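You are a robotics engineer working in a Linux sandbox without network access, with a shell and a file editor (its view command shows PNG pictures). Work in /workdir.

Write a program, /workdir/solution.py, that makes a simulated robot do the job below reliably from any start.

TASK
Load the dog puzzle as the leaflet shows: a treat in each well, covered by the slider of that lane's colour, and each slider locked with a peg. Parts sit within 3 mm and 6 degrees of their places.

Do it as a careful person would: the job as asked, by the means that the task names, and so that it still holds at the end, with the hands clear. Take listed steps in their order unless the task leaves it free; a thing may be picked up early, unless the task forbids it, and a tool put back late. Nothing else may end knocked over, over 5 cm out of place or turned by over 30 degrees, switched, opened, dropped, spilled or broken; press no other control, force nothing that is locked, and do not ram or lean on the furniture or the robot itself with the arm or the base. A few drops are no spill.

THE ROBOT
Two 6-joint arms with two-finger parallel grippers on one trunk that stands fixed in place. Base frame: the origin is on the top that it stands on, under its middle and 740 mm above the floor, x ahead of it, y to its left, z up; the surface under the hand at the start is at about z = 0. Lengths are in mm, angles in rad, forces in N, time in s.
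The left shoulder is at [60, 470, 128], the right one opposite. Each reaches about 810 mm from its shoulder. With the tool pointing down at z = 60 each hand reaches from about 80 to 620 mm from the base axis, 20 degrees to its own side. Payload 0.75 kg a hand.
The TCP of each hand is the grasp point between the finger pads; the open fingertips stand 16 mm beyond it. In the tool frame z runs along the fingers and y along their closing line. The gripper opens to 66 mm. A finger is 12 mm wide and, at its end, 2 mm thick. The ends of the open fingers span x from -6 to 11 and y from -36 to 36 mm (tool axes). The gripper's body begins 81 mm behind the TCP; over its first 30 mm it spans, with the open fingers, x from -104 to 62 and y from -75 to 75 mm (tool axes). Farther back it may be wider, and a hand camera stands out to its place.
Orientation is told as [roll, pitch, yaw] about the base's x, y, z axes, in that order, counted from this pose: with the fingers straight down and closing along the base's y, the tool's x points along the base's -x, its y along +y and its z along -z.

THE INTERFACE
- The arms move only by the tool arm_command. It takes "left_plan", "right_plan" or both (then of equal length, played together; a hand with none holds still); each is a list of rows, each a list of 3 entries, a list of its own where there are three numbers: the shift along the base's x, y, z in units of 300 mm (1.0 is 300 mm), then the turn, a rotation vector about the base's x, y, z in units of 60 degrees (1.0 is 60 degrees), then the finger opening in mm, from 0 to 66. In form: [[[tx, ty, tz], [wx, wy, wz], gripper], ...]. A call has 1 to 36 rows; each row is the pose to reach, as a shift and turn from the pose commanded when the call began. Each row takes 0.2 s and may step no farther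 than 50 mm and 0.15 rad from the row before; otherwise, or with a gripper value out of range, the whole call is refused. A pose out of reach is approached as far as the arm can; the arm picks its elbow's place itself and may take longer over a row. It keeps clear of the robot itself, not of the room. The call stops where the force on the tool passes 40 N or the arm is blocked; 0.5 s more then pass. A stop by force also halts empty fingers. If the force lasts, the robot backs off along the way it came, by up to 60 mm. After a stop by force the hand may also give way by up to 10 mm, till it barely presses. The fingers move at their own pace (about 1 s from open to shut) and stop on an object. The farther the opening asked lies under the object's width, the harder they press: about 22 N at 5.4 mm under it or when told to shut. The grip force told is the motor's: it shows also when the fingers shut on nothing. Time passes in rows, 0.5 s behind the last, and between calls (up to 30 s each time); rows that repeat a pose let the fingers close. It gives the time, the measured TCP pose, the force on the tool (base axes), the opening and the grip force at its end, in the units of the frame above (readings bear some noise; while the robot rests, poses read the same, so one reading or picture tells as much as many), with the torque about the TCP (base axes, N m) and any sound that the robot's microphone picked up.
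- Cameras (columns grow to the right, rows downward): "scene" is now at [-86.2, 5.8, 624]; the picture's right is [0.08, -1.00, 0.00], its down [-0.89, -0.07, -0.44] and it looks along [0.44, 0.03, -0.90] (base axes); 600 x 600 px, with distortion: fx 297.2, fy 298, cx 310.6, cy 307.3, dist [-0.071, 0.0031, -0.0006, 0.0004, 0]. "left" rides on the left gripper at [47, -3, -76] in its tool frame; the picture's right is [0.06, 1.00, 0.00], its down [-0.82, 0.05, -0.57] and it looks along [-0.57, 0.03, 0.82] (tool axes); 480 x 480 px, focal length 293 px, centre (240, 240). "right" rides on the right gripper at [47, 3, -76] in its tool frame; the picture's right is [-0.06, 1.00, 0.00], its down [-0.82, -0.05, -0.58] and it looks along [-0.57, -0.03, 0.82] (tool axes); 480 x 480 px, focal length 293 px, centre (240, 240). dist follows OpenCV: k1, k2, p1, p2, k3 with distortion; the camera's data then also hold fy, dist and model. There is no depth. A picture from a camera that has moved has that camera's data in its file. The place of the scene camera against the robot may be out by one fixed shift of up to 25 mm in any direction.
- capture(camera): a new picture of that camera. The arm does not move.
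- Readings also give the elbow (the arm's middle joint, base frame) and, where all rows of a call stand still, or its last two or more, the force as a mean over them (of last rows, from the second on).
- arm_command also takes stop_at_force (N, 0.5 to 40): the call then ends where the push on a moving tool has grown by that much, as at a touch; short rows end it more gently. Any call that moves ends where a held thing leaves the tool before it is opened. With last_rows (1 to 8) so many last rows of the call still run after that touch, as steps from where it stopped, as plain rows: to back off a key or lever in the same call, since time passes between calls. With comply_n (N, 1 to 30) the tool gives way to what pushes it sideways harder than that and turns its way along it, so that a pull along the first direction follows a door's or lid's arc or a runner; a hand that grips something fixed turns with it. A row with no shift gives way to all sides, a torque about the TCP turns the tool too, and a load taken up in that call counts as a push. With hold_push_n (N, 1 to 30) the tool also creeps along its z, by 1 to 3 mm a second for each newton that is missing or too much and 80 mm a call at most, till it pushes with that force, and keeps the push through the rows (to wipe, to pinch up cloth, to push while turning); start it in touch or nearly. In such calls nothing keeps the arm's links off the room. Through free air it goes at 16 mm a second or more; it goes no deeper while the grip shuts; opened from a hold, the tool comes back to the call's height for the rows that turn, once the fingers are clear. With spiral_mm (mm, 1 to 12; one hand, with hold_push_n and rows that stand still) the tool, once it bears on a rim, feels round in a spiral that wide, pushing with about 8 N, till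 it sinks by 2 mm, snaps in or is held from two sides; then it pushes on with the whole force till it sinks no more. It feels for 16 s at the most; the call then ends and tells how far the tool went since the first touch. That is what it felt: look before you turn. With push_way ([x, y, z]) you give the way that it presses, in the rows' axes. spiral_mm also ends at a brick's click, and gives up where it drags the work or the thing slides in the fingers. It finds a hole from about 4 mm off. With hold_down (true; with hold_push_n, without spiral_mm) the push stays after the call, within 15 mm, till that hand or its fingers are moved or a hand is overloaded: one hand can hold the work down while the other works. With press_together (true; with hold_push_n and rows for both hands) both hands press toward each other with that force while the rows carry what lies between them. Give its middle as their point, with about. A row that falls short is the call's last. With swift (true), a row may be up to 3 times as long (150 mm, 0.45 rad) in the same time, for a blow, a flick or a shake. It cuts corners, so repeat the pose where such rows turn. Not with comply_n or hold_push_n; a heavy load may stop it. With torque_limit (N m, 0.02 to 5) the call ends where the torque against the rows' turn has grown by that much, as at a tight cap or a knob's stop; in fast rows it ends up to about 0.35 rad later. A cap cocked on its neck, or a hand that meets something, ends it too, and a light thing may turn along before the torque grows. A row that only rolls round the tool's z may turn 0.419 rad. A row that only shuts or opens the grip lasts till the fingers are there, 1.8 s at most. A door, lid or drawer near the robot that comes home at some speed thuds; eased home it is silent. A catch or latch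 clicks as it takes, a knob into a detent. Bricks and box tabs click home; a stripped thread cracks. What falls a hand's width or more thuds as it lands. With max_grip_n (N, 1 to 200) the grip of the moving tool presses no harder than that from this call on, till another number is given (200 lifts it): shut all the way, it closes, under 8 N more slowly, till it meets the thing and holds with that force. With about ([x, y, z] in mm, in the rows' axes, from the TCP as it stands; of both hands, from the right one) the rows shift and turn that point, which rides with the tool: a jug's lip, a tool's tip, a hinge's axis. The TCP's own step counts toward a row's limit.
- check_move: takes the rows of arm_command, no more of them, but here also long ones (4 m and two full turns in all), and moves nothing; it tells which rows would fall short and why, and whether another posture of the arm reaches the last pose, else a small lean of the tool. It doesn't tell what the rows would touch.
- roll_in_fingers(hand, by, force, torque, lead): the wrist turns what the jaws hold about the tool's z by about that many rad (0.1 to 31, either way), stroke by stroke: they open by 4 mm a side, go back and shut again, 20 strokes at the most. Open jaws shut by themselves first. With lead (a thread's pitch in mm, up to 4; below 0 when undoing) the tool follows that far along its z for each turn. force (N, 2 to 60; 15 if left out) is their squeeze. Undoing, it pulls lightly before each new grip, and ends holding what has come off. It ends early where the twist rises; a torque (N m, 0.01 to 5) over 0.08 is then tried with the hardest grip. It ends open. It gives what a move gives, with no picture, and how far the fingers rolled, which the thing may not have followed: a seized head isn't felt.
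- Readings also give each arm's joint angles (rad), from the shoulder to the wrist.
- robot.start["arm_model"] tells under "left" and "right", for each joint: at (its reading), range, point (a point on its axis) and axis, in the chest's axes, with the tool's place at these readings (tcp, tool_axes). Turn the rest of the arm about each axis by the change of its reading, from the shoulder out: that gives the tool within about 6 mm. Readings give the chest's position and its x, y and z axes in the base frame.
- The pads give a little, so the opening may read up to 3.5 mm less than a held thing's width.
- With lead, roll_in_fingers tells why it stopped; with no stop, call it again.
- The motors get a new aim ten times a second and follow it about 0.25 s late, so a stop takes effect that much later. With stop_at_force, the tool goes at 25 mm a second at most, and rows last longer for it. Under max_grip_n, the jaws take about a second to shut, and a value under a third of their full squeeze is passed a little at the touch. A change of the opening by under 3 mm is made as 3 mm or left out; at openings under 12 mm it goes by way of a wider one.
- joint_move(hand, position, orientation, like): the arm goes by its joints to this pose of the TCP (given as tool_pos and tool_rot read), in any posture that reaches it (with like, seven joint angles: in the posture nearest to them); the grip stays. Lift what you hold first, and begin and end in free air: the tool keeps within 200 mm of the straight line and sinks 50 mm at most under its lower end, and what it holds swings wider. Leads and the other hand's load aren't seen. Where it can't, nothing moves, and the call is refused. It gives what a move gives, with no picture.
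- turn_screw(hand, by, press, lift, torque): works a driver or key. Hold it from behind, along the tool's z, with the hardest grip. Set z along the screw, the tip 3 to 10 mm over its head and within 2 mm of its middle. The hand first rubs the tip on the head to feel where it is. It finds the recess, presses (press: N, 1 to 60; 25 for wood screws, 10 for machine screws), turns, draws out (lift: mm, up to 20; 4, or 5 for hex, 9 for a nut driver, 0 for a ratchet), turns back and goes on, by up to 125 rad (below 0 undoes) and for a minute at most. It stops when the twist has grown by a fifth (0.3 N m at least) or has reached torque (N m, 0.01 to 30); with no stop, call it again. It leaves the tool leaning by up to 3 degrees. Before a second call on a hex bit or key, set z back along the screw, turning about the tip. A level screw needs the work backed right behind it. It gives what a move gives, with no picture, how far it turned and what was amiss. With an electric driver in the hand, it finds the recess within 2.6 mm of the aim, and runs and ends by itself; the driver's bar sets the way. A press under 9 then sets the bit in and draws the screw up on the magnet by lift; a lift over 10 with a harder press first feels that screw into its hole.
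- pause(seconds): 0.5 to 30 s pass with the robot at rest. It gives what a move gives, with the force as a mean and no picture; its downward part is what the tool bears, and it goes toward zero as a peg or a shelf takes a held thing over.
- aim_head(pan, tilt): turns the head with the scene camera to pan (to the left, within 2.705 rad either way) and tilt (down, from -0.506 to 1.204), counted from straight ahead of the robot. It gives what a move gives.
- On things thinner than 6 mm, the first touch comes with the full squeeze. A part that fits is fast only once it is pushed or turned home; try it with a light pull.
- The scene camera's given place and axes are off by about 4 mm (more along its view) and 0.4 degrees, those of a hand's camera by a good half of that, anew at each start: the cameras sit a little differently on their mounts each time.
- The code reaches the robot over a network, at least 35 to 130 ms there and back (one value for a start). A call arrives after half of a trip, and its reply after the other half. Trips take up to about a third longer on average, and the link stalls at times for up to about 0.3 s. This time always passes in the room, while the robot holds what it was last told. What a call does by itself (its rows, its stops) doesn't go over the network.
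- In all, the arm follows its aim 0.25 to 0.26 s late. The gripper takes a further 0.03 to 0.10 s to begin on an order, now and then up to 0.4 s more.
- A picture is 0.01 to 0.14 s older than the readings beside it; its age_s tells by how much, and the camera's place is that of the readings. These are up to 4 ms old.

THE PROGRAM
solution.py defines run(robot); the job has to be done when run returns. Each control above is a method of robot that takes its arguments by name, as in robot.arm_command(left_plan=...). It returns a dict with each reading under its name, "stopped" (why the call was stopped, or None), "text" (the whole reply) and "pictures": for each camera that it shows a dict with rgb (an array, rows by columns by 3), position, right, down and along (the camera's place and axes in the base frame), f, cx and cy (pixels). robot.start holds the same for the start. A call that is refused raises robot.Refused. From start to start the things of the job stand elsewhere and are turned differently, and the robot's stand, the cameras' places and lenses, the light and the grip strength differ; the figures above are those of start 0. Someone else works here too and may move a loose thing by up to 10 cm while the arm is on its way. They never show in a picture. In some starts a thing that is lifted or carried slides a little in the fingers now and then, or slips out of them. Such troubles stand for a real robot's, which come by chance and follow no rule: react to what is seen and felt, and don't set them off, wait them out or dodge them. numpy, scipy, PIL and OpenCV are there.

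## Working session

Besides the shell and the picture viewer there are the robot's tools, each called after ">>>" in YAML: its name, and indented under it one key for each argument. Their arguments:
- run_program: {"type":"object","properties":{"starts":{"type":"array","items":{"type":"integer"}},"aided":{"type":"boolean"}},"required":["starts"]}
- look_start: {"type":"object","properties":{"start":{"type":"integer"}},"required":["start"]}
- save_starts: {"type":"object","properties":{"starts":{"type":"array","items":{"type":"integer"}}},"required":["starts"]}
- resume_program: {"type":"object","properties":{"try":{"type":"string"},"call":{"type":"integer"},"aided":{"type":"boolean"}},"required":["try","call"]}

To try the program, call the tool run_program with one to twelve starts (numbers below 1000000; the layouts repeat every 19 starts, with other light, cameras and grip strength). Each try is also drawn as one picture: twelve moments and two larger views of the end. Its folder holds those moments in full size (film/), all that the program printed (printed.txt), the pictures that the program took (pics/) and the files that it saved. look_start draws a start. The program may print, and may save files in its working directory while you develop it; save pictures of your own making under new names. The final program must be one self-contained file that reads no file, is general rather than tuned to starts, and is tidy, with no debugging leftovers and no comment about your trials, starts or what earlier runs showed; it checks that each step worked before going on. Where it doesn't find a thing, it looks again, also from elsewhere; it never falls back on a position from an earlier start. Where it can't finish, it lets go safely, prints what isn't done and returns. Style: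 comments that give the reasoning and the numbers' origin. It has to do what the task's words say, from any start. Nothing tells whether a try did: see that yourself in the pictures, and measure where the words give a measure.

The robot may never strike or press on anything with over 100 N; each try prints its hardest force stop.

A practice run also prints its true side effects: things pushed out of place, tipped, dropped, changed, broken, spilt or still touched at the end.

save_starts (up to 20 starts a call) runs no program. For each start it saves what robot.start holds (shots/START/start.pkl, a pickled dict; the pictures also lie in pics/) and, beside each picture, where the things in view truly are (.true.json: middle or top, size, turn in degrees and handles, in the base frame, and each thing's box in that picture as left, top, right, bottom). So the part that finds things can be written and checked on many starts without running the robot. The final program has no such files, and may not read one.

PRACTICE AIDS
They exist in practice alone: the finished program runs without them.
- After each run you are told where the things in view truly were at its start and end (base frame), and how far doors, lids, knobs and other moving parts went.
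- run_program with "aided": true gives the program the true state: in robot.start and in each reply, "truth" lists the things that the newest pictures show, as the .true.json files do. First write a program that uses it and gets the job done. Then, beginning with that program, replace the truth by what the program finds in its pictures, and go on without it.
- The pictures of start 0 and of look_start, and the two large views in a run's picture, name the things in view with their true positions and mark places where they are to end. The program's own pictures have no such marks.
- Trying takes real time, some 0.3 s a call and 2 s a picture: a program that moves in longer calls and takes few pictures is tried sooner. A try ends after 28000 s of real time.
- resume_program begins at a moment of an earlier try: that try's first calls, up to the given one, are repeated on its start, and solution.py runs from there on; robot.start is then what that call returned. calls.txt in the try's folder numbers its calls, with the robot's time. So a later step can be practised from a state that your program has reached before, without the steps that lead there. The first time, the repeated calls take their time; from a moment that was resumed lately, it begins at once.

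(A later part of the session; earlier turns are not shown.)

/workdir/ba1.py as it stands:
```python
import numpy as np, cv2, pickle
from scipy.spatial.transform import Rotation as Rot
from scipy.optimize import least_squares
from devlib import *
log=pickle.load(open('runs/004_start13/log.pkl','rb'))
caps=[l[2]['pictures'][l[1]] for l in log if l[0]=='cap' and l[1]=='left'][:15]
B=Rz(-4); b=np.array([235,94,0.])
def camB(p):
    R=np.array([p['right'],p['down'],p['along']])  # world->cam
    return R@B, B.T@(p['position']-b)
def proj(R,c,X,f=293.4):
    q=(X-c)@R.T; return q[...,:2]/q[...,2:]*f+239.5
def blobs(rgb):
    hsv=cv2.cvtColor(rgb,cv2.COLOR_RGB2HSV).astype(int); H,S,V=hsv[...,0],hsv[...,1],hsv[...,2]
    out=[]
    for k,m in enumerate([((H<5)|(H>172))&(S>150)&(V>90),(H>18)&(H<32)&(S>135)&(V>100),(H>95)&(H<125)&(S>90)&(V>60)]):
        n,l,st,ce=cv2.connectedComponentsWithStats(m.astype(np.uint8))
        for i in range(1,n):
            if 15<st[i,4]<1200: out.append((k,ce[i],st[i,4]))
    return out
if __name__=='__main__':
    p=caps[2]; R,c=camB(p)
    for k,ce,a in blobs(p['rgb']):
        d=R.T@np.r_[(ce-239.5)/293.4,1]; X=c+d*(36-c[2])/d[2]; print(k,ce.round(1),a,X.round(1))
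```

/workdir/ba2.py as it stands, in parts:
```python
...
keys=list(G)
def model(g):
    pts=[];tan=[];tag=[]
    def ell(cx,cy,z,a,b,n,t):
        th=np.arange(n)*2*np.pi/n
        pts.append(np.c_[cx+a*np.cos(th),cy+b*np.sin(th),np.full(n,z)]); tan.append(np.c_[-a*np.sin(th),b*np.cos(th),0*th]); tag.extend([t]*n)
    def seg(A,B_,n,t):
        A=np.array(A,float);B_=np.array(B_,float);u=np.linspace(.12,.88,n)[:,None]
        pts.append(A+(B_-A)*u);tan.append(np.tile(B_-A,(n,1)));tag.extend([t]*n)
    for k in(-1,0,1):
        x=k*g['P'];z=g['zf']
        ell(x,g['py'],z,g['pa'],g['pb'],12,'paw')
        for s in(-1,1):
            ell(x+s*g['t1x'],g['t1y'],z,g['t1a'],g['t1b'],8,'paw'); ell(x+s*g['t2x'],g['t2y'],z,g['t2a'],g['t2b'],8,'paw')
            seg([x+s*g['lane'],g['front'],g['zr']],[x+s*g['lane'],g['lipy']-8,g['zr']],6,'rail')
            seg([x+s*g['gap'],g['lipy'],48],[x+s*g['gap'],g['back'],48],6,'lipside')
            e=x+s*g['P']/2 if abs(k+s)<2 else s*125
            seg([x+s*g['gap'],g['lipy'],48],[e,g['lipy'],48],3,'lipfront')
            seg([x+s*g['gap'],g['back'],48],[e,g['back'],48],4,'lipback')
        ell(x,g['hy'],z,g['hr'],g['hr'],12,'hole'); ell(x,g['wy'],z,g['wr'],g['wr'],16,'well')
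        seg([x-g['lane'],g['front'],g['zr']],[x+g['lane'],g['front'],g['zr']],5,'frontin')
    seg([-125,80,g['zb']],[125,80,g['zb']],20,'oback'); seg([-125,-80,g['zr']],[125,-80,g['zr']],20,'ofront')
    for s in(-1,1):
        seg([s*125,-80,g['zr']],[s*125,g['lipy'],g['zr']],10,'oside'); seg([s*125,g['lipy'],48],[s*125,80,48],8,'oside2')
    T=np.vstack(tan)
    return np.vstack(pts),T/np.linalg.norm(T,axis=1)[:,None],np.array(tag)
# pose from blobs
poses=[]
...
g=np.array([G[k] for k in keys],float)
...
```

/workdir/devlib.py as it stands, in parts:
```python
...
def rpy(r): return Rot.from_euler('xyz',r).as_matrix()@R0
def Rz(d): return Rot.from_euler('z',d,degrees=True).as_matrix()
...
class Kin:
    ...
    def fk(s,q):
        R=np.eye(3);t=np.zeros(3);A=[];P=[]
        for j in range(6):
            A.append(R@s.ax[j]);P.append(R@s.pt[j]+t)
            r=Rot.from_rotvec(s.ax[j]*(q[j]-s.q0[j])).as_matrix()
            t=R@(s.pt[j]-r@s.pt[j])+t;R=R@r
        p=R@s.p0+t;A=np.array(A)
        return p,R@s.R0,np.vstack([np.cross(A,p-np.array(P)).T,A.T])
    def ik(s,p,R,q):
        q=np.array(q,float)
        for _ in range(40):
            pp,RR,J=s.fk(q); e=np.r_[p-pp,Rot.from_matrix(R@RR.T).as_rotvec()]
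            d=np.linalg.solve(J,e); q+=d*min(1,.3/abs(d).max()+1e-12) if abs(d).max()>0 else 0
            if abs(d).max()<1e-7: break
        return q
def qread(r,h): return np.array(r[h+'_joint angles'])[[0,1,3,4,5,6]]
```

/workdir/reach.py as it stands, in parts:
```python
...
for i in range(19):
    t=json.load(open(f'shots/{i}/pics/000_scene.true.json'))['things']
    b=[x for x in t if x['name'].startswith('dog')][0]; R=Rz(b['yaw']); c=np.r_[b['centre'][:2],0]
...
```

```bash
cd /workdir; cat > ba3.py <<'EOF'
# true camera pose per picture from board edges (dev analysis)
from ba1 import blobs, proj
from devlib import *
import cv2
from scipy.optimize import least_squares
from scipy.ndimage import map_coordinates, gaussian_filter
src=open('ba2.py').read(); exec(src[src.index('def model'):src.index('# pose from blobs')])
G=pickle.load(open('ba.pkl','rb'))[1]
X,T,tag=model(G)
def track(p,b,yaw):
    B=Rz(yaw); b=np.r_[b[:2],0]
    R=Rot.from_matrix(np.array([p['right'],p['down'],p['along']])).as_matrix()@B; c=B.T@(p['position']-b); M=[]
    for k in range(3):
        for (x,y) in[(0,G['py']),(G['t1x'],G['t1y']),(-G['t1x'],G['t1y']),(G['t2x'],G['t2y']),(-G['t2x'],G['t2y'])]: M.append((k,[x+(k-1)*G['P'],y,G['zf']]))
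    bl=blobs(p['rgb']); MX=np.array([m[1] for m in M]); Mk=np.array([m[0] for m in M])
    uv=proj(R,c,MX); g=np.mgrid[-40:41:2,-40:41:2].reshape(2,-1).T
    sc=sum(np.exp(-np.min(np.sum((uv[Mk==k][None]+g[:,None]-ce)**2,2),1)/30) for k,ce,a in bl); best=g[sc.argmax()]
    O=[];I=[]
    for k,ce,a in bl:
        d=np.linalg.norm(uv+best-ce,axis=1)+1e3*(Mk!=k); j=d.argmin()
        if d[j]<9: O.append(MX[j]);I.append(ce)
    O=np.array(O);I=np.array(I)
    f=lambda v: np.r_[(proj(Rot.from_rotvec(v[:3]).as_matrix()@R,c+v[3:],O)-I).ravel(),v[:3]*25,v[3:]*.2]
    v=least_squares(f,np.zeros(6),loss='soft_l1').x; R=Rot.from_rotvec(v[:3]).as_matrix()@R; c=c+v[3:]
    img=gaussian_filter(p['rgb'].astype(float),(0.6,0.6,0))
    for rad in [7,5,4,3,2,2]:
        uv=proj(R,c,X); t=proj(R,c,X+.1*T)-uv; t/=np.linalg.norm(t,axis=1)[:,None]; n=np.c_[t[:,1],-t[:,0]]
        s=np.arange(-rad,rad+.01,.5); Q=uv[:,None]+n[:,None]*s[None,:,None]
        prof=np.stack([map_coordinates(img[...,ch],[Q[...,1],Q[...,0]],order=1,mode='nearest') for ch in range(3)],-1)
        gr=np.linalg.norm(np.gradient(prof,axis=1),axis=2)*2
        j=gr.argmax(1); ok=(j>0)&(j<len(s)-1)&(gr.max(1)>10)&(uv.min(1)>6)&(uv.max(1)<473)
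        idx=np.where(ok)[0]; a,b_,c_=gr[idx,j[idx]-1],gr[idx,j[idx]],gr[idx,j[idx]+1]
        q=uv[idx]+n[idx]*(s[j[idx]]+.25*(a-c_)/(a-2*b_+c_))[:,None]
        f=lambda w:((proj(Rot.from_rotvec(w[:3]).as_matrix()@R,c+w[3:],X[idx])-q)*n[idx]).sum(1)
        so=least_squares(f,np.zeros(6),loss='cauchy',f_scale=max(.4,rad/4),x_scale='jac'); w=so.x
        R=Rot.from_rotvec(w[:3]).as_matrix()@R; c=c+w[3:]
    return B@R.T, b+B@c, np.median(abs(so.fun)), len(idx)   # cam->world
EOF
cat > an1.py <<'EOF'
from ba3 import *
import matplotlib; matplotlib.use('Agg'); import matplotlib.pyplot as plt
log=pickle.load(open('runs/005_start18/log.pkl','rb')); K=Kin(log[0][2],'left')
rows=[]
for l in log:
    if l[0]=='go' and l[1][0]=='left':
        r=l[2]; qm=K.ik(np.array(r['left_tool_pos']),rpy(r['left_tool_rot']),qread(r,'left')); qc=K.ik(l[1][1],l[1][2],qm)
        J=K.fk(qm)[2]; tau=J.T@np.r_[np.array(r['left_contact_force'])/1000,r['left_torque']]
        rows.append([qc,qm,qread(r,'left'),tau,np.full(6,np.nan)])
    if l[0]=='cap':
        p=l[2]['pictures']['left']; Rt,ct,e,n=track(p,np.array([236,32,0]),-1)
        Rr=np.array([p['right'],p['down'],p['along']]).T; pm,Rm,_=K.fk(rows[-1][1])
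        D=Rt@Rr.T; rows[-1][4]=K.ik(ct+D@(pm-p['position']),Rot.from_matrix(D@Rm).as_matrix(),rows[-1][1])
A=np.array(rows); pickle.dump(A,open('an1.pkl','wb'))
fig,ax=plt.subplots(4,6,figsize=(19,11))
for j in range(6):
    for k,sl in enumerate([slice(0,35),slice(35,70)]):
        a=A[sl]; q0=a[0,0,j]
        ax[2*k,j].plot(1e3*(a[:,0,j]-q0),1e3*(a[:,1,j]-q0),'.-'); m=~np.isnan(a[:,4,j]); ax[2*k,j].plot(1e3*(a[m,0,j]-q0),1e3*(a[m,4,j]-q0-np.mean(a[m,4,j]-a[m,1,j])),'r.-'); ax[2*k,j].grid(); ax[2*k,j].set_title('j%d off %.1f'%(j+1,1e3*np.mean(a[m,4,j]-a[m,1,j])))
        ax[2*k+1,j].plot(1e3*(a[:,0,j]-a[:,1,j]),a[:,3,j],'.'); ax[2*k+1,j].grid()
plt.tight_layout(); plt.savefig('v/m.png',dpi=95)
print(np.abs(A[:,1]-A[:,2]).max(0))
EOF
python3 an1.py; tail -2 runs/005_start18/printed.txt | cut -c1-600
```

```text
{'stopped': None, 'text': 'left hand would fall short: row 2 (row 2: the arm is stretched; short by 257.0 mm and 0.0 rad; no clear posture reaches the last pose from here)', 'left hand would fall short': 'row 2 (row 2: the arm is stretched; short by 257.0 mm and 0.0 rad; no clear posture reaches the last pose from here)', 'truth': [{'name': 'dog puzzle board', 'centre': [236.0, 32.0, 24.0], 'size': [250.0, 160.0, 48.0], 'yaw': -1.0, 'tilt': 0, 'foot_top_z': [0.0, 48.0]}, {'name': 'liver treat', 'centre': [249.0, 357.0, 13.0], 'size': [17.0, 17.0, 17.0], 'yaw': -92.0, 'tilt': 0, 'foot_top_z': [
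{'stopped': None, 'text': 'every row is in reach', 'every row is in reach': '', 'truth': [{'name': 'dog puzzle board', 'centre': [236.0, 32.0, 24.0], 'size': [250.0, 160.0, 48.0], 'yaw': -1.0, 'tilt': 0, 'foot_top_z': [0.0, 48.0]}, {'name': 'liver treat', 'centre': [249.0, 357.0, 13.0], 'size': [17.0, 17.0, 17.0], 'yaw': -92.0, 'tilt': 0, 'foot_top_z': [4.0, 21.0]}, {'name': 'red slider', 'centre': [357.0, -312.0, 17.0], 'size': [56.0, 56.0, 33.0], 'yaw': -98.0, 'tilt': 0, 'foot_top_z': [0.0, 33.0]}, {'name': 'bone peg', 'centre': [469.0, 424.0, 41.0], 'size': [28.0, 16.0, 72.0], 'yaw': -3.0, Traceback (most recent call last):
  File "/workdir/an1.py", line 2, in <module>
    import matplotlib; matplotlib.use('Agg'); import matplotlib.pyplot as plt
    ^^^^^^^^^^^^^^^^^
ModuleNotFoundError: No module named 'matplotlib'
```

View /workdir/v/m.png

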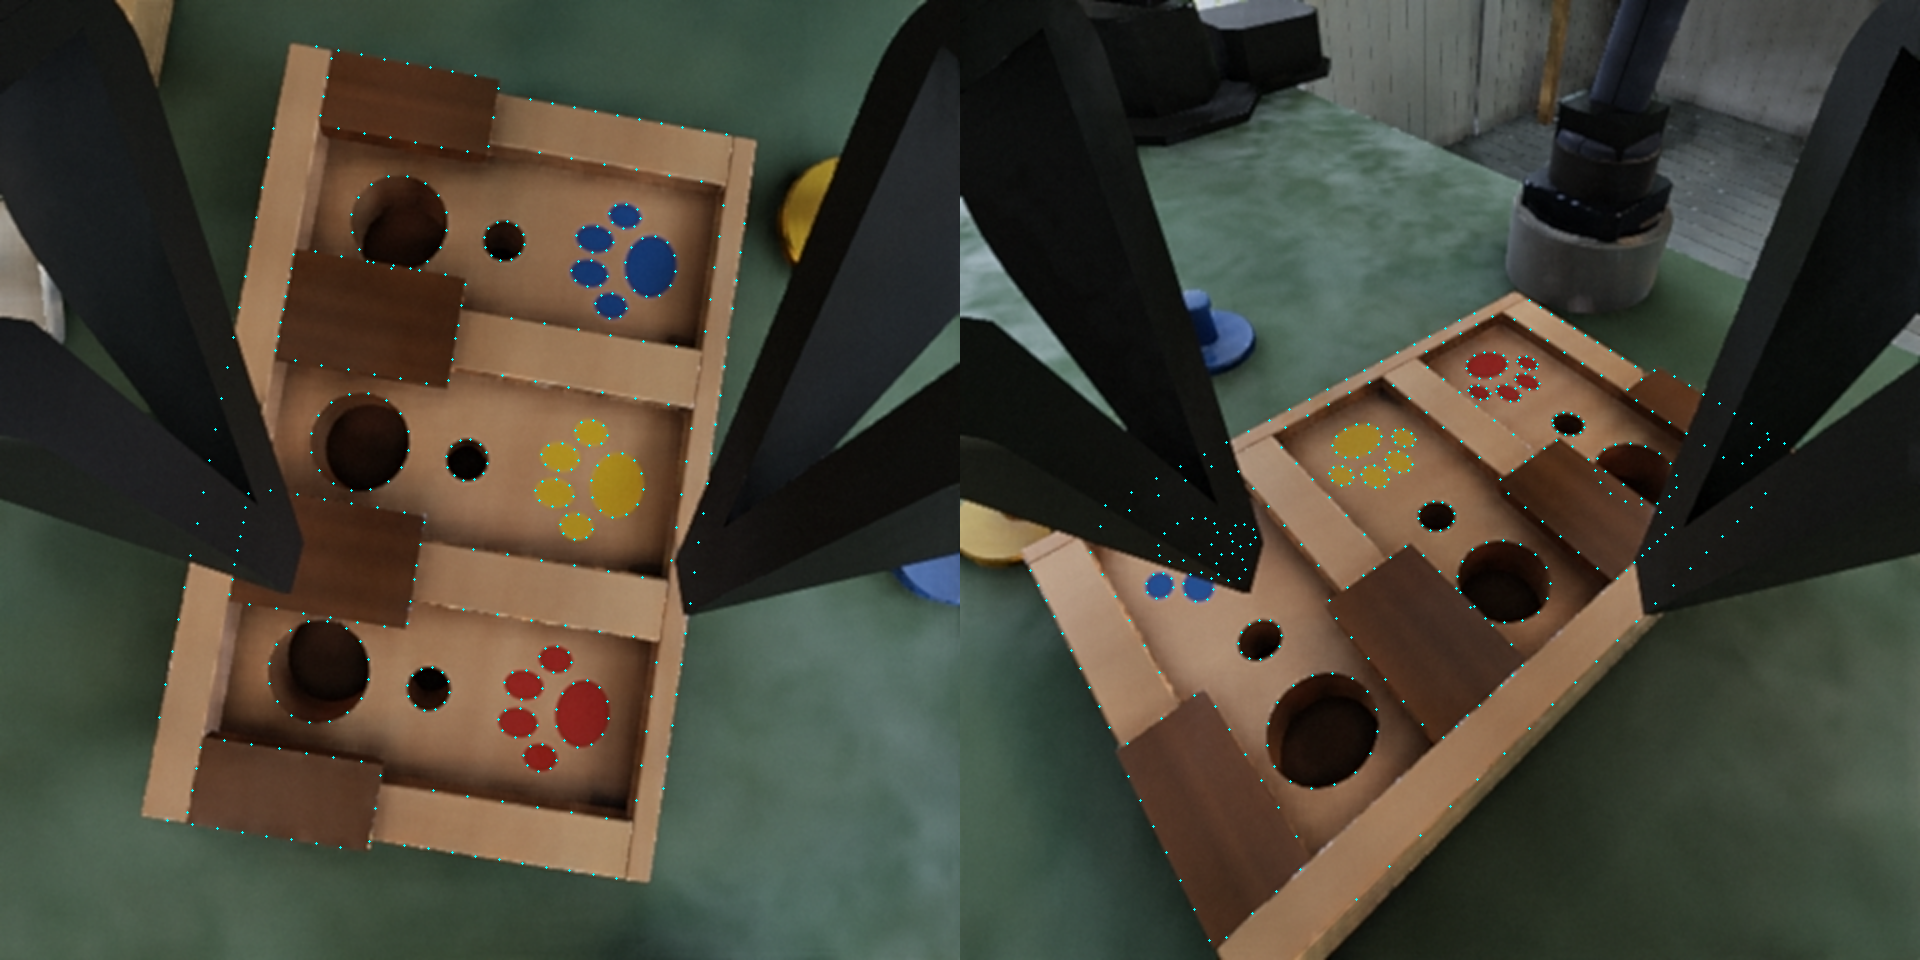

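```bash
cd /workdir; cat > plot.py <<'EOF'
import numpy as np, cv2
def panel(series,title='',w=270,h=220):
    im=np.full((h,w,3),255,np.uint8)
    xs=np.concatenate([s[0] for s in series]); ys=np.concatenate([s[1] for s in series])
    x0,x1,y0,y1=xs.min(),xs.max()+1e-9,ys.min(),ys.max()+1e-9
    f=lambda x,y:(int(15+(x-x0)/(x1-x0)*(w-25)),int(h-20-(y-y0)/(y1-y0)*(h-40)))
    cv2.line(im,f(0,y0),f(0,y1),(200,200,200));cv2.line(im,f(x0,0),f(x1,0),(200,200,200))
    for (x,y,line),c in zip(series,[(200,0,0),(0,0,220),(0,150,0)]):
        P=[f(a,b) for a,b in zip(x,y)]
        for p in P: cv2.circle(im,p,2,c,-1)
        if line: cv2.polylines(im,[np.array(P)],False,c)
    cv2.putText(im,title,(3,12),0,.4,(0,0,0)); cv2.putText(im,'x %.3g..%.3g  y %.3g..%.3g'%(x0,x1,y0,y1),(3,h-4),0,.4,(0,0,0))
    cv2.rectangle(im,(0,0),(w-1,h-1),(0,0,0)); return im
def grid(rows,f='v/m.png'): cv2.imwrite(f,np.vstack([np.hstack(r) for r in rows]))
EOF
python3 - <<'EOF'
s=open('/workdir/an1.py').read()
s=s.replace("import matplotlib; matplotlib.use('Agg'); import matplotlib.pyplot as plt","from plot import *")
s=s[:s.index('fig,ax')]+'''
R=[[],[],[],[]]
for j in range(6):
    for k,sl in enumerate([slice(0,35),slice(35,70)]):
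        a=A[sl]; q0=a[0,0,j]; m=~np.isnan(a[:,4,j]); off=np.mean(a[m,4,j]-a[m,1,j])
        R[2*k].append(panel([(1e3*(a[:,0,j]-q0),1e3*(a[:,1,j]-q0),1),(1e3*(a[m,0,j]-q0),1e3*(a[m,4,j]-q0-off),1)],'j%d off %.1f'%(j+1,1e3*off)))
        R[2*k+1].append(panel([(1e3*(a[:,0,j]-a[:,1,j]),a[:,3,j],0)],'tau vs cmd-meas'))
grid(R)
print(np.abs(A[:,1]-A[:,2]).max(0))
'''
open('/workdir/an1.py','w').write(s)
EOF
python3 an1.py
```

```text
[0.00183346 0.00191581 0.00341078 0.00259629 0.0026941  0.00272966]
```

View /workdir/v/m.png

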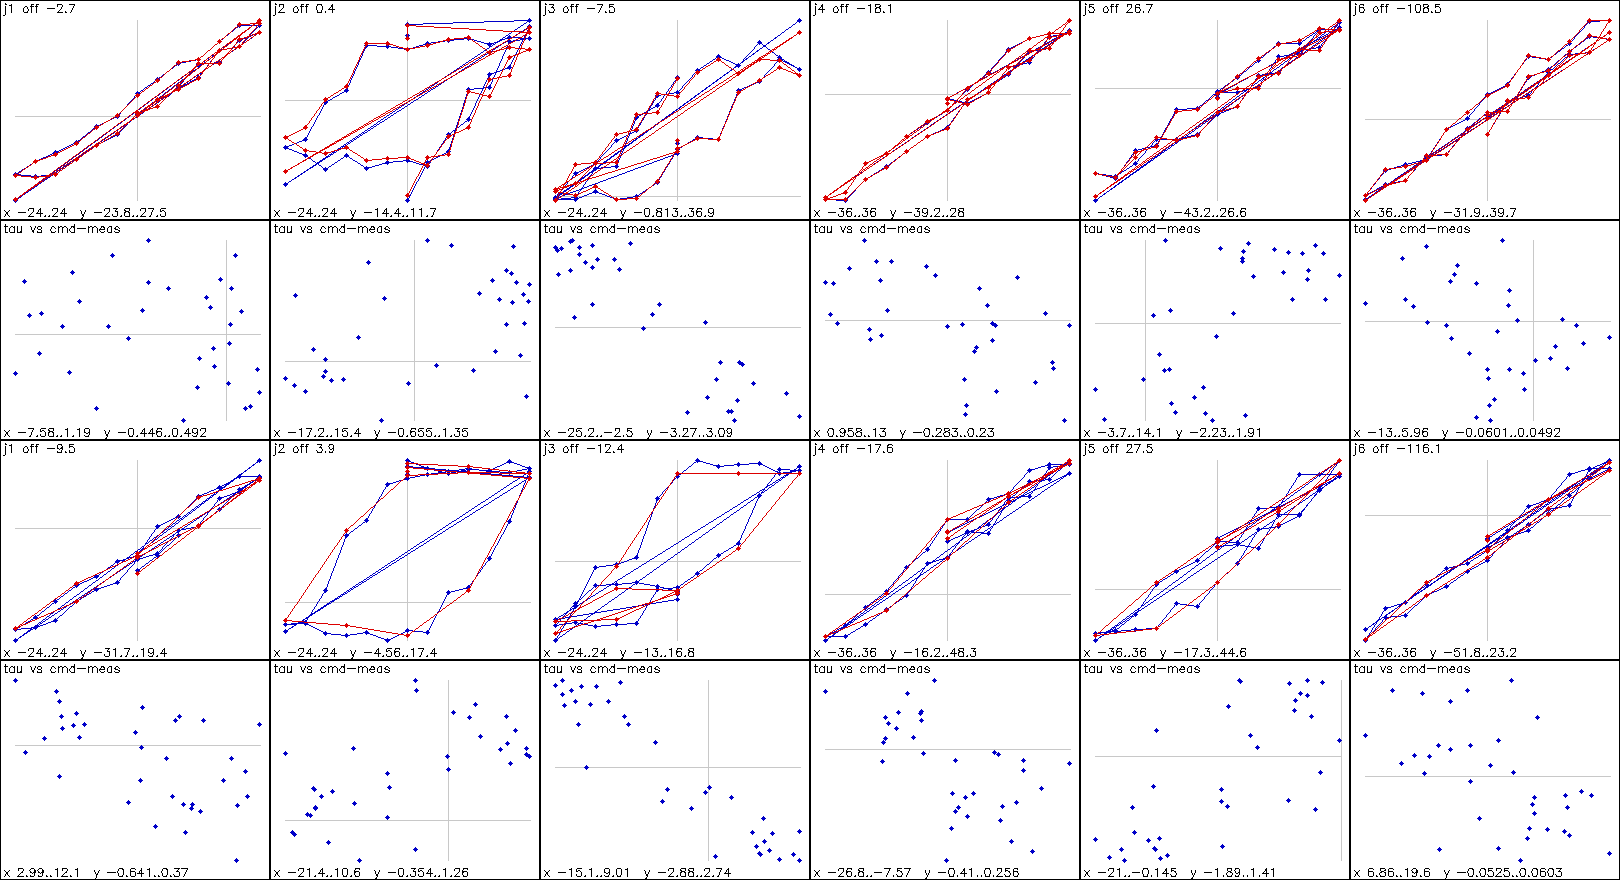

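```bash
cd /workdir; cat > an2.py <<'EOF'
from ba3 import *
from plot import *
np.set_printoptions(suppress=True,precision=2,linewidth=150)
log=pickle.load(open('runs/005_start18/log.pkl','rb')); K=Kin(log[0][2],'left')
rel=[];dd=[];Q=[]
for l in log[:72]:
    if l[0]=='go' and l[1][0]=='left': r=l[2]; cmd=l[1]
    if l[0]=='cap':
        p=l[2]['pictures']['left']; Rt,ct,e,n=track(p,np.array([236,32,0]),-1)
        Rr=Rot.from_matrix(np.array([p['right'],p['down'],p['along']]).T).as_matrix(); pm,Rm=np.array(r['left_tool_pos']),rpy(r['left_tool_rot'])
        rel.append(np.r_[Rm.T@(p['position']-pm),Rot.from_matrix(Rm.T@Rr).as_rotvec()])
        Q.append((cmd,pm,Rm,p['position'],Rr,ct,Rt,qread(r,'left')))
rel=np.array(rel); print('cam in tool',rel.mean(0).round(4).tolist(),rel.std(0)*[1,1,1,1e3,1e3,1e3])
m=rel.mean(0); Rc=Rot.from_rotvec(m[3:]).as_matrix()
tool=lambda c,R:(c-R@Rc.T@m[:3],R@Rc.T)
A=[]
for cmd,pm,Rm,cr,Rr,ct,Rt,q in Q:
    A.append([K.ik(cmd[1],cmd[2],q),K.ik(pm,Rm,q),K.ik(*tool(cr,Rr),q),K.ik(*tool(ct,Rt),q),q])
    dd.append(np.r_[tool(ct,Rt)[0]-pm,tool(ct,Rt)[0]-tool(cr,Rr)[0]])
A=np.array(A)*1e3; print('true-tool, true-cam std (mm)',np.std(dd,0))
for k,n in((1,'tool'),(2,'cam'),(4,'joints')): print(n,'std vs true (mrad)',(A[:,3]-A[:,k]).std(0))
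R=[[],[]]
for j in range(6):
    q0=A[0,0,j]
    R[0].append(panel([(A[:,0,j]-q0,A[:,2,j]-q0,1),(A[:,0,j]-q0,A[:,3,j]-q0-np.mean(A[:,3,j]-A[:,2,j]),1)],'cam-read / true j%d'%(j+1),h=270))
    t=np.arange(len(A)); R[1].append(panel([(t,A[:,0,j]-A[:,2,j],1),(t,A[:,0,j]-A[:,3,j]+np.mean(A[:,3,j]-A[:,2,j]),1)],'cmd-meas',h=270))
grid(R)
EOF
python3 an2.py
```

```text
cam in tool [47.1464, -3.2034, -76.0256, -0.4897, -0.4608, 1.4606] [0.16 0.18 0.13 0.7  0.75 0.93]
true-tool, true-cam std (mm) [0.1  0.16 0.16 0.12 0.17 0.2 ]
tool std vs true (mrad) [0.33 1.01 1.41 0.6  1.27 0.95]
cam std vs true (mrad) [0.25 1.05 1.23 0.28 0.76 0.59]
joints std vs true (mrad) [0.54 1.12 1.15 0.58 0.89 0.66]
```

View /workdir/v/m.png

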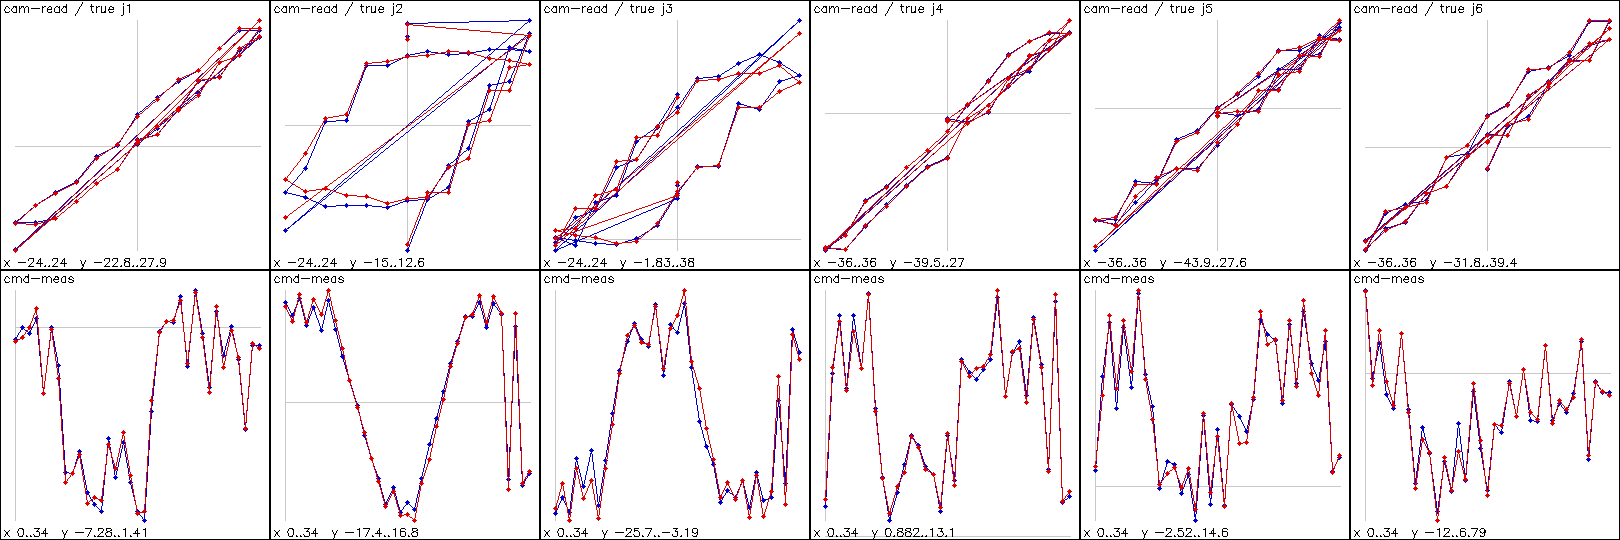

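```bash
cd /workdir; cat > an3.py <<'EOF'
from ba3 import *
np.set_printoptions(suppress=True,precision=2,linewidth=150)
log=pickle.load(open('runs/004_start13/log.pkl','rb')); K=Kin(log[0][2],'left')
caps=[l for l in log if l[0]=='cap' and l[1]=='left'][:15]
poses=pickle.load(open('ba.pkl','rb'))[0]
Rc=Rot.from_rotvec([-0.4897, -0.4608, 1.4606]).as_matrix(); pc=np.array([47.1464, -3.2034, -76.0256])
Qs=[]
for l in caps:
    p=l[2]['pictures']['left']; Rr=Rot.from_matrix(np.array([p['right'],p['down'],p['along']]).T).as_matrix()
    Qs.append(K.ik(p['position']-Rr@Rc.T@pc,Rr@Rc.T,qread(l[3],'left')))
def res(v,sig):
    r=[]
    for q,(R,c) in zip(Qs,poses):
        p,Rt,J=K.fk(q); g=-J[2]/500
        p,Rt,J=K.fk(q+v[:6]+v[15:21]*g); Rcam=Rt@Rot.from_rotvec(v[12:15]).as_matrix()@Rc; cam=p+Rt@(pc+v[9:12])
        B=Rz(-4+v[8]); ct=B@c+[235+v[6],94+v[7],0]
        r.append(np.r_[(ct-cam)/.5,Rot.from_matrix(B@R.T@Rcam.T).as_rotvec()/.002])
    return np.r_[np.ravel(r),v/sig]
for name,sg in(('offsets',1e-6),('+sag',.02)):
    sig=np.r_[[.01]*3,[.04]*3,.5,.5,.5,[2.2]*3,[.004]*3,[sg]*6]
    s=least_squares(res,np.zeros(21),args=(sig,),x_scale=sig)
    r=s.fun[:90].reshape(-1,6)*[.5,.5,.5,.115,.115,.115]
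    print(name,'off',s.x[:6]*1e3,'board',s.x[6:9],'cam',s.x[9:12],s.x[12:15]*57.3,'sag',s.x[15:]*1e3); print(' rms',r.std(0),'max',abs(r).max(0))
EOF
python3 an3.py
```

```text
offsets off [-15.7  -10.82  11.75  64.   -21.93 -14.56] board [ 0.88 -1.9  -0.69] cam [ 1.25  1.11 -0.65] [-0.09 -0.16 -0.  ] sag [ 0.  0. -0.  0.  0.  0.]
 rms [0.32 0.23 0.45 0.05 0.04 0.04] max [0.58 0.52 0.93 0.1  0.09 0.09]
+sag off [-15.75 -15.43  15.77  64.01 -20.76 -14.58] board [ 0.8  -1.72 -0.69] cam [ 1.26  1.12 -0.4 ] [-0.08 -0.13 -0.  ] sag [-0.    4.96 -7.29  6.35 13.21  0.  ]
 rms [0.35 0.24 0.32 0.06 0.04 0.04] max [0.61 0.53 0.69 0.11 0.08 0.08]
```

```bash
cd /workdir; cat > an4.py <<'EOF'
import json,pickle,cv2
from devlib import *
np.set_printoptions(suppress=True,precision=2,linewidth=200)
def project(p,X):
    R=np.array([p['right'],p['down'],p['along']]); q=(np.atleast_2d(X)-p['position'])@R.T
    K=np.array([[p['f'],0,p['cx']-.5],[0,p.get('fy',p['f']),p['cy']-.5],[0,0,1]])
    return cv2.projectPoints(q,np.zeros(3),np.zeros(3),K,np.array(p.get('dist',[0.]*5),float))[0][:,0]
S={};E=[]
for i in range(19):
    d=pickle.load(open(f'shots/{i}/start.pkl','rb')); p=d['pictures']['scene']; rgb=p['rgb'].astype(float)
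    T=json.load(open(f'shots/{i}/pics/000_scene.true.json'))['things']
    def col(u,r=1): 
        x,y=int(round(u[0])),int(round(u[1])); return np.median(rgb[y-r:y+r+1,x-r:x+r+1].reshape(-1,3),0)
    e=[]
    for t in T:
        b=t['box']; c=np.array([b[0]+b[2],b[1]+b[3]])/2
        if 'slider' in t['name']: S.setdefault(t['name'],[]).append(col(c,3))
        if 'treat' in t['name'] and 'dish' not in t['name']: S.setdefault('treat',[]).append(col(c)); e.append(c-.5-project(p,t['centre'])[0])
        if 'dish' in t['name']: S.setdefault('dish',[]).append(col(c,10))
        if 'block' in t['name']: S.setdefault('block',[]).append(col(c+[0,3],6))
        if 'board' in t['name']: S.setdefault('board',[]).append(np.percentile(rgb[int(c[1])-25:int(c[1])+25,int(c[0])-25:int(c[0])+25].reshape(-1,3),70,axis=0))
        if 'peg' == t['name'][-3:]: w=rgb[b[1]:b[3],b[0]:b[2]].reshape(-1,3); S.setdefault('peg',[]).append(np.median(w[np.argsort(w[:,2])[-20:]],0))
    E.append(np.mean(e,0))
    g=np.array([[x,y,0] for x in range(60,450,30) for y in range(-350,351,30)],float); u=project(p,g).round().astype(int).clip(0,599)
    S.setdefault('table',[]).append(np.median(rgb[u[:,1],u[:,0]],0))
print('px err',np.mean(E,0),np.std(E,0))
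for k,v in S.items():
    v=np.array(v); tb=np.repeat(S['table'],len(v)//19,0) if len(v)%19==0 else None
    f=lambda v:np.c_[np.log((v[:,0]+8)/(v[:,1]+8)),np.log((v[:,2]+8)/(v[:,1]+8)),np.log(v[:,1]+8)]
    a=f(v); print(k.ljust(14),np.median(v,0),'uvl min',a.min(0),'max',a.max(0), '| rel table' ,*(((a-f(tb)).min(0),(a-f(tb)).max(0)) if tb is not None else ()))
for c in('left','right'):
    o=[]
    for i in range(19):
        p=pickle.load(open(f'shots/{i}/start.pkl','rb'))['pictures'][c]; v=p['rgb'][:200].reshape(-1,3).astype(float)
        m=(v[:,1]>v[:,0]*1.1)&(v[:,1]>35); o.append(np.median(v[m],0))
    a=f(np.array(o)); print(c,'table',a.min(0),a.max(0))
EOF
python3 an4.py
```

```text
px err [-2.83 -2.7 ] [5.59 4.58]
board          [175. 134.  86.] uvl min [ 0.2  -0.48  4.63] max [ 0.36 -0.31  5.19] | rel table [ 0.36 -0.25  0.15] [ 0.5  -0.13  0.31]
treat          [100.  64.  46.] uvl min [ 0.32 -0.54  3.4 ] max [ 0.54 -0.22  4.68] | rel table [ 0.49 -0.34 -1.3 ] [ 0.66 -0.04 -0.11]
red slider     [92. 17. 13.] uvl min [ 1.02 -0.31  2.83] max [1.52 0.04 3.83] | rel table [ 1.28 -0.08 -1.76] [ 1.71  0.2  -0.97]
peg            [202. 196. 180.] uvl min [-0.06 -0.17  4.82] max [ 0.1  -0.03  5.56] | rel table [ 0.13  0.04 -0.01] [0.25 0.19 0.78]
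yellow slider  [149. 106.  18.] uvl min [ 0.18 -1.65  4.42] max [ 0.35 -1.28  5.02] | rel table [ 0.38 -1.44 -0.1 ] [ 0.52 -1.08  0.21]
blue slider    [17. 40. 82.] uvl min [-0.88  0.4   3.53] max [-0.34  0.76  4.42] | rel table [-0.63  0.64 -1.17] [-0.18  0.96 -0.33]
block          [133. 106.  68.] uvl min [ 0.12 -0.54  4.37] max [ 0.31 -0.34  5.12] | rel table [ 0.32 -0.3  -0.54] [ 0.44 -0.14  0.21]
dish           [175. 160. 149.] uvl min [-0.01 -0.22  4.78] max [ 0.15 -0.04  5.41] | rel table [0.18 0.08 0.36] [0.26 0.14 0.52]
table          [ 87. 102.  83.] uvl min [-0.26 -0.3   4.42] max [-0.08 -0.15  4.97] | rel table [0. 0. 0.] [0. 0. 0.]
left table [-0.27 -0.32  4.32] [-0.11 -0.14  5.1 ]
right table [-0.28 -0.28  4.61] [-0.11 -0.08  5.07]
```

```bash
cd /workdir; cat > an5.py <<'EOF'
from devlib import *
from scipy.optimize import least_squares
np.set_printoptions(suppress=True,precision=1,linewidth=170)
for run in('004_start13','005_start18'):
    log=pickle.load(open(f'runs/{run}/log.pkl','rb')); st=log[0][2]; K=Kin(st,'left')
    p0,Rs=np.array(st['left_tool_pos']),rpy(st['left_tool_rot']); D=[]; prev=(p0,Rs); qprev=qread(st,'left')
    for l in log:
        if l[0]=='go' and l[1][0]=='left':
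            r=l[2]; qm=K.ik(np.array(r['left_tool_pos']),rpy(r['left_tool_rot']),qread(r,'left'))
            p,R=l[1][1],l[1][2]; w=Rot.from_matrix(R@prev[1].T).as_rotvec(); f=min(1,max(30/max(np.linalg.norm(p-prev[0]),1e-6),0.15))
            qc=K.ik(p,R,qm); qb=K.ik(p-f*(p-prev[0]),Rot.from_rotvec(-f*w).as_matrix()@R,qm)
            s=np.sign(qc-qb)*(abs(qc-qb)>.02) if np.linalg.norm(p-prev[0])>25 or np.linalg.norm(w)>.2 else np.sign(qm-qprev)*(abs(qm-qprev)>.003)
            D.append((p,R,qm,s)); prev=(p,R); qprev=qm
    def res(v,full=False):
        out=[]
        for p,R,qm,s in D:
            pp,RR,J=K.fk(qm); Rc=R@Rs.T@Rot.from_rotvec(v[3:6]/1e3).as_matrix()@Rs
            e=np.linalg.solve(J,np.r_[p+v[:3]-pp,Rot.from_matrix(Rc@RR.T).as_rotvec()])*1e3
            g=J[2]/500
            out.append((e-v[6:12]*s-np.r_[0,v[12]*g[1],v[13]*g[2],v[14]*g[3],v[15]*g[4],0])*abs(s))
        return np.array(out) if full else np.r_[np.ravel(out),v*.02]
    s=least_squares(res,np.zeros(16),loss='soft_l1',f_scale=2); r=res(s.x,True)
    print(run,'start rot',st['left_tool_rot'],'cmd0 off',s.x[:6],'dead',s.x[6:12],'sag',s.x[12:],'\n rms',np.sqrt((r**2).sum(0)/(r!=0).sum(0)))
EOF
python3 an5.py
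```

```text
004_start13 start rot [0.01, 0.009, -0.001] cmd0 off [ -0.9   0.8   6.2 -11.  -10.4  -1.8] dead [ 1.8 11.3  6.4  2.   3.7  2.8] sag [20.7 12.   6.   6.2] 
 rms [1.8 5.3 2.9 2.7 4.2 2.6]
005_start18 start rot [0.012, 0.009, -0.003] cmd0 off [ -0.2   0.    6.8 -14.3 -11.6  -0.5] dead [ 2.  13.2  7.4  2.8  4.   1.9] sag [ 20.2  15.7 -54.   39.8] 
 rms [1.7 1.2 2.9 2.  3.  2.3]
```

```bash
cd /workdir; cat > an6.py <<'EOF'
from devlib import *
import cv2
from scipy.optimize import least_squares
from scipy.ndimage import map_coordinates, gaussian_filter
np.set_printoptions(suppress=True,precision=2,linewidth=170)
V=[]
def mount(p,r,h):
    Rm=rpy(r[h+'_tool_rot']); return Rm.T@np.array([p['right'],p['down'],p['along']]).T, Rm.T@(p['position']-r[h+'_tool_pos'])
for i in range(19):
    d=pickle.load(open(f'shots/{i}/start.pkl','rb'))
    for h in('left','right'): V.append((d['pictures'][h]['rgb'],*mount(d['pictures'][h],d,h),66.,len(V)))
print('mount std',np.std([v[2] for v in V[::2]],0),np.mean([v[2] for v in V[::2]],0),np.mean([v[2] for v in V[1::2]],0))
log=pickle.load(open('runs/004_start13/log.pkl','rb'))
for l in log:
    if l[0]=='cap' and l[1]=='left' and l[3]['left_grip_width']<30: p=l[2]['pictures']['left']; V.append((p['rgb'],*mount(p,l[3],'left'),l[3]['left_grip_width'],26))
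def model(g,o):
    X=[];T=[];N=[]
    for s in(-1,1):
        A=np.array([g[0],s*(o/2+g[6]),16]);B=np.array([g[1],s*(o/2+g[6]+g[7]),16]);F=np.array([g[2],s*(o/2+g[5]),-30]);C=np.array([g[3],s*(o/2+g[4]),-10])
        for a,b,n,u in((A,F,[0,-s,0],np.linspace(.05,.9,14)),(A,B,[0,-s,0],np.linspace(.2,.8,6)),(B,C,[.3,0,1],np.linspace(.08,.9,14))):
            if o<1 and a is A: continue
            X+=list(a+(b-a)*u[:,None]);T+=[b-a]*len(u);N+=[n]*len(u)
    return np.array(X),np.array(T),np.array(N,float)
pr=lambda R,c,X:(lambda q:q[:,:2]/q[:,2:]*293.4+239.5)((X-c)@R)
g=np.array([-4,4.5,-21,14,14,0,0.3,0.]); off=np.zeros((38,3))
for rad in(14,10,6,4,3,2):
    obs=[]
    for rgb,R,c,o,k in V:
        X,T,N=model(g,o); uv=pr(R,c+off[k],X); t=pr(R,c+off[k],X+.01*T)-uv; n=np.c_[t[:,1],-t[:,0]]; n/=np.linalg.norm(n,axis=1)[:,None]; n*=np.sign(((pr(R,c+off[k],X+.1*N)-uv)*n).sum(1))[:,None]
        s=np.arange(-rad,rad+.01,.25); Q=uv[:,None]+n[:,None]*s[None,:,None]
        prof=map_coordinates(gaussian_filter(rgb[...,1].astype(float),.7),[Q[...,1],Q[...,0]],order=3,mode='nearest'); gr=np.gradient(prof,axis=1)*4
        sc=gr/(prof+20); j=(sc if rad>3 else gr).argmax(1); ok=(j>0)&(j<len(s)-1)&(gr.max(1)>6)
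        obs.append((ok,uv+n*s[j][:,None],n))
    def res(v):
        r=[(((pr(R,c+v[8+3*k:11+3*k],model(v,o)[0])-q)*n).sum(1))[ok]*(1 if o>60 else 3) for (rgb,R,c,o,k),(ok,q,n) in zip(V,obs)]
        return np.r_[np.concatenate(r),v[8:]/4,v[8:].reshape(-1,3).mean(0)*3]
    s=least_squares(res,np.r_[g,off.ravel()],loss='soft_l1',f_scale=.5,max_nfev=8); g=s.x[:8]; off=s.x[8:].reshape(-1,3)
print(g,np.median(abs(s.fun)),'off std',off.std(0),off.mean(0),'start13 left',off[26],abs(off).max(0))
EOF
time python3 an6.py
```

```text
mount std [0.36 0.31 0.18] [ 47.    -2.85 -76.09] [ 47.25   2.93 -74.68]
[ -1.34   9.   -18.09  14.17  11.51   4.6   -0.08   0.06] 0.23417986055931195 off std [1.98 1.61 2.13] [ 0.   -0.09  0.08] start13 left [ 1.3   1.11 -0.33] [5.18 3.74 4.77]
real	0m19.663s
user	0m22.843s
sys	0m0.488s
```

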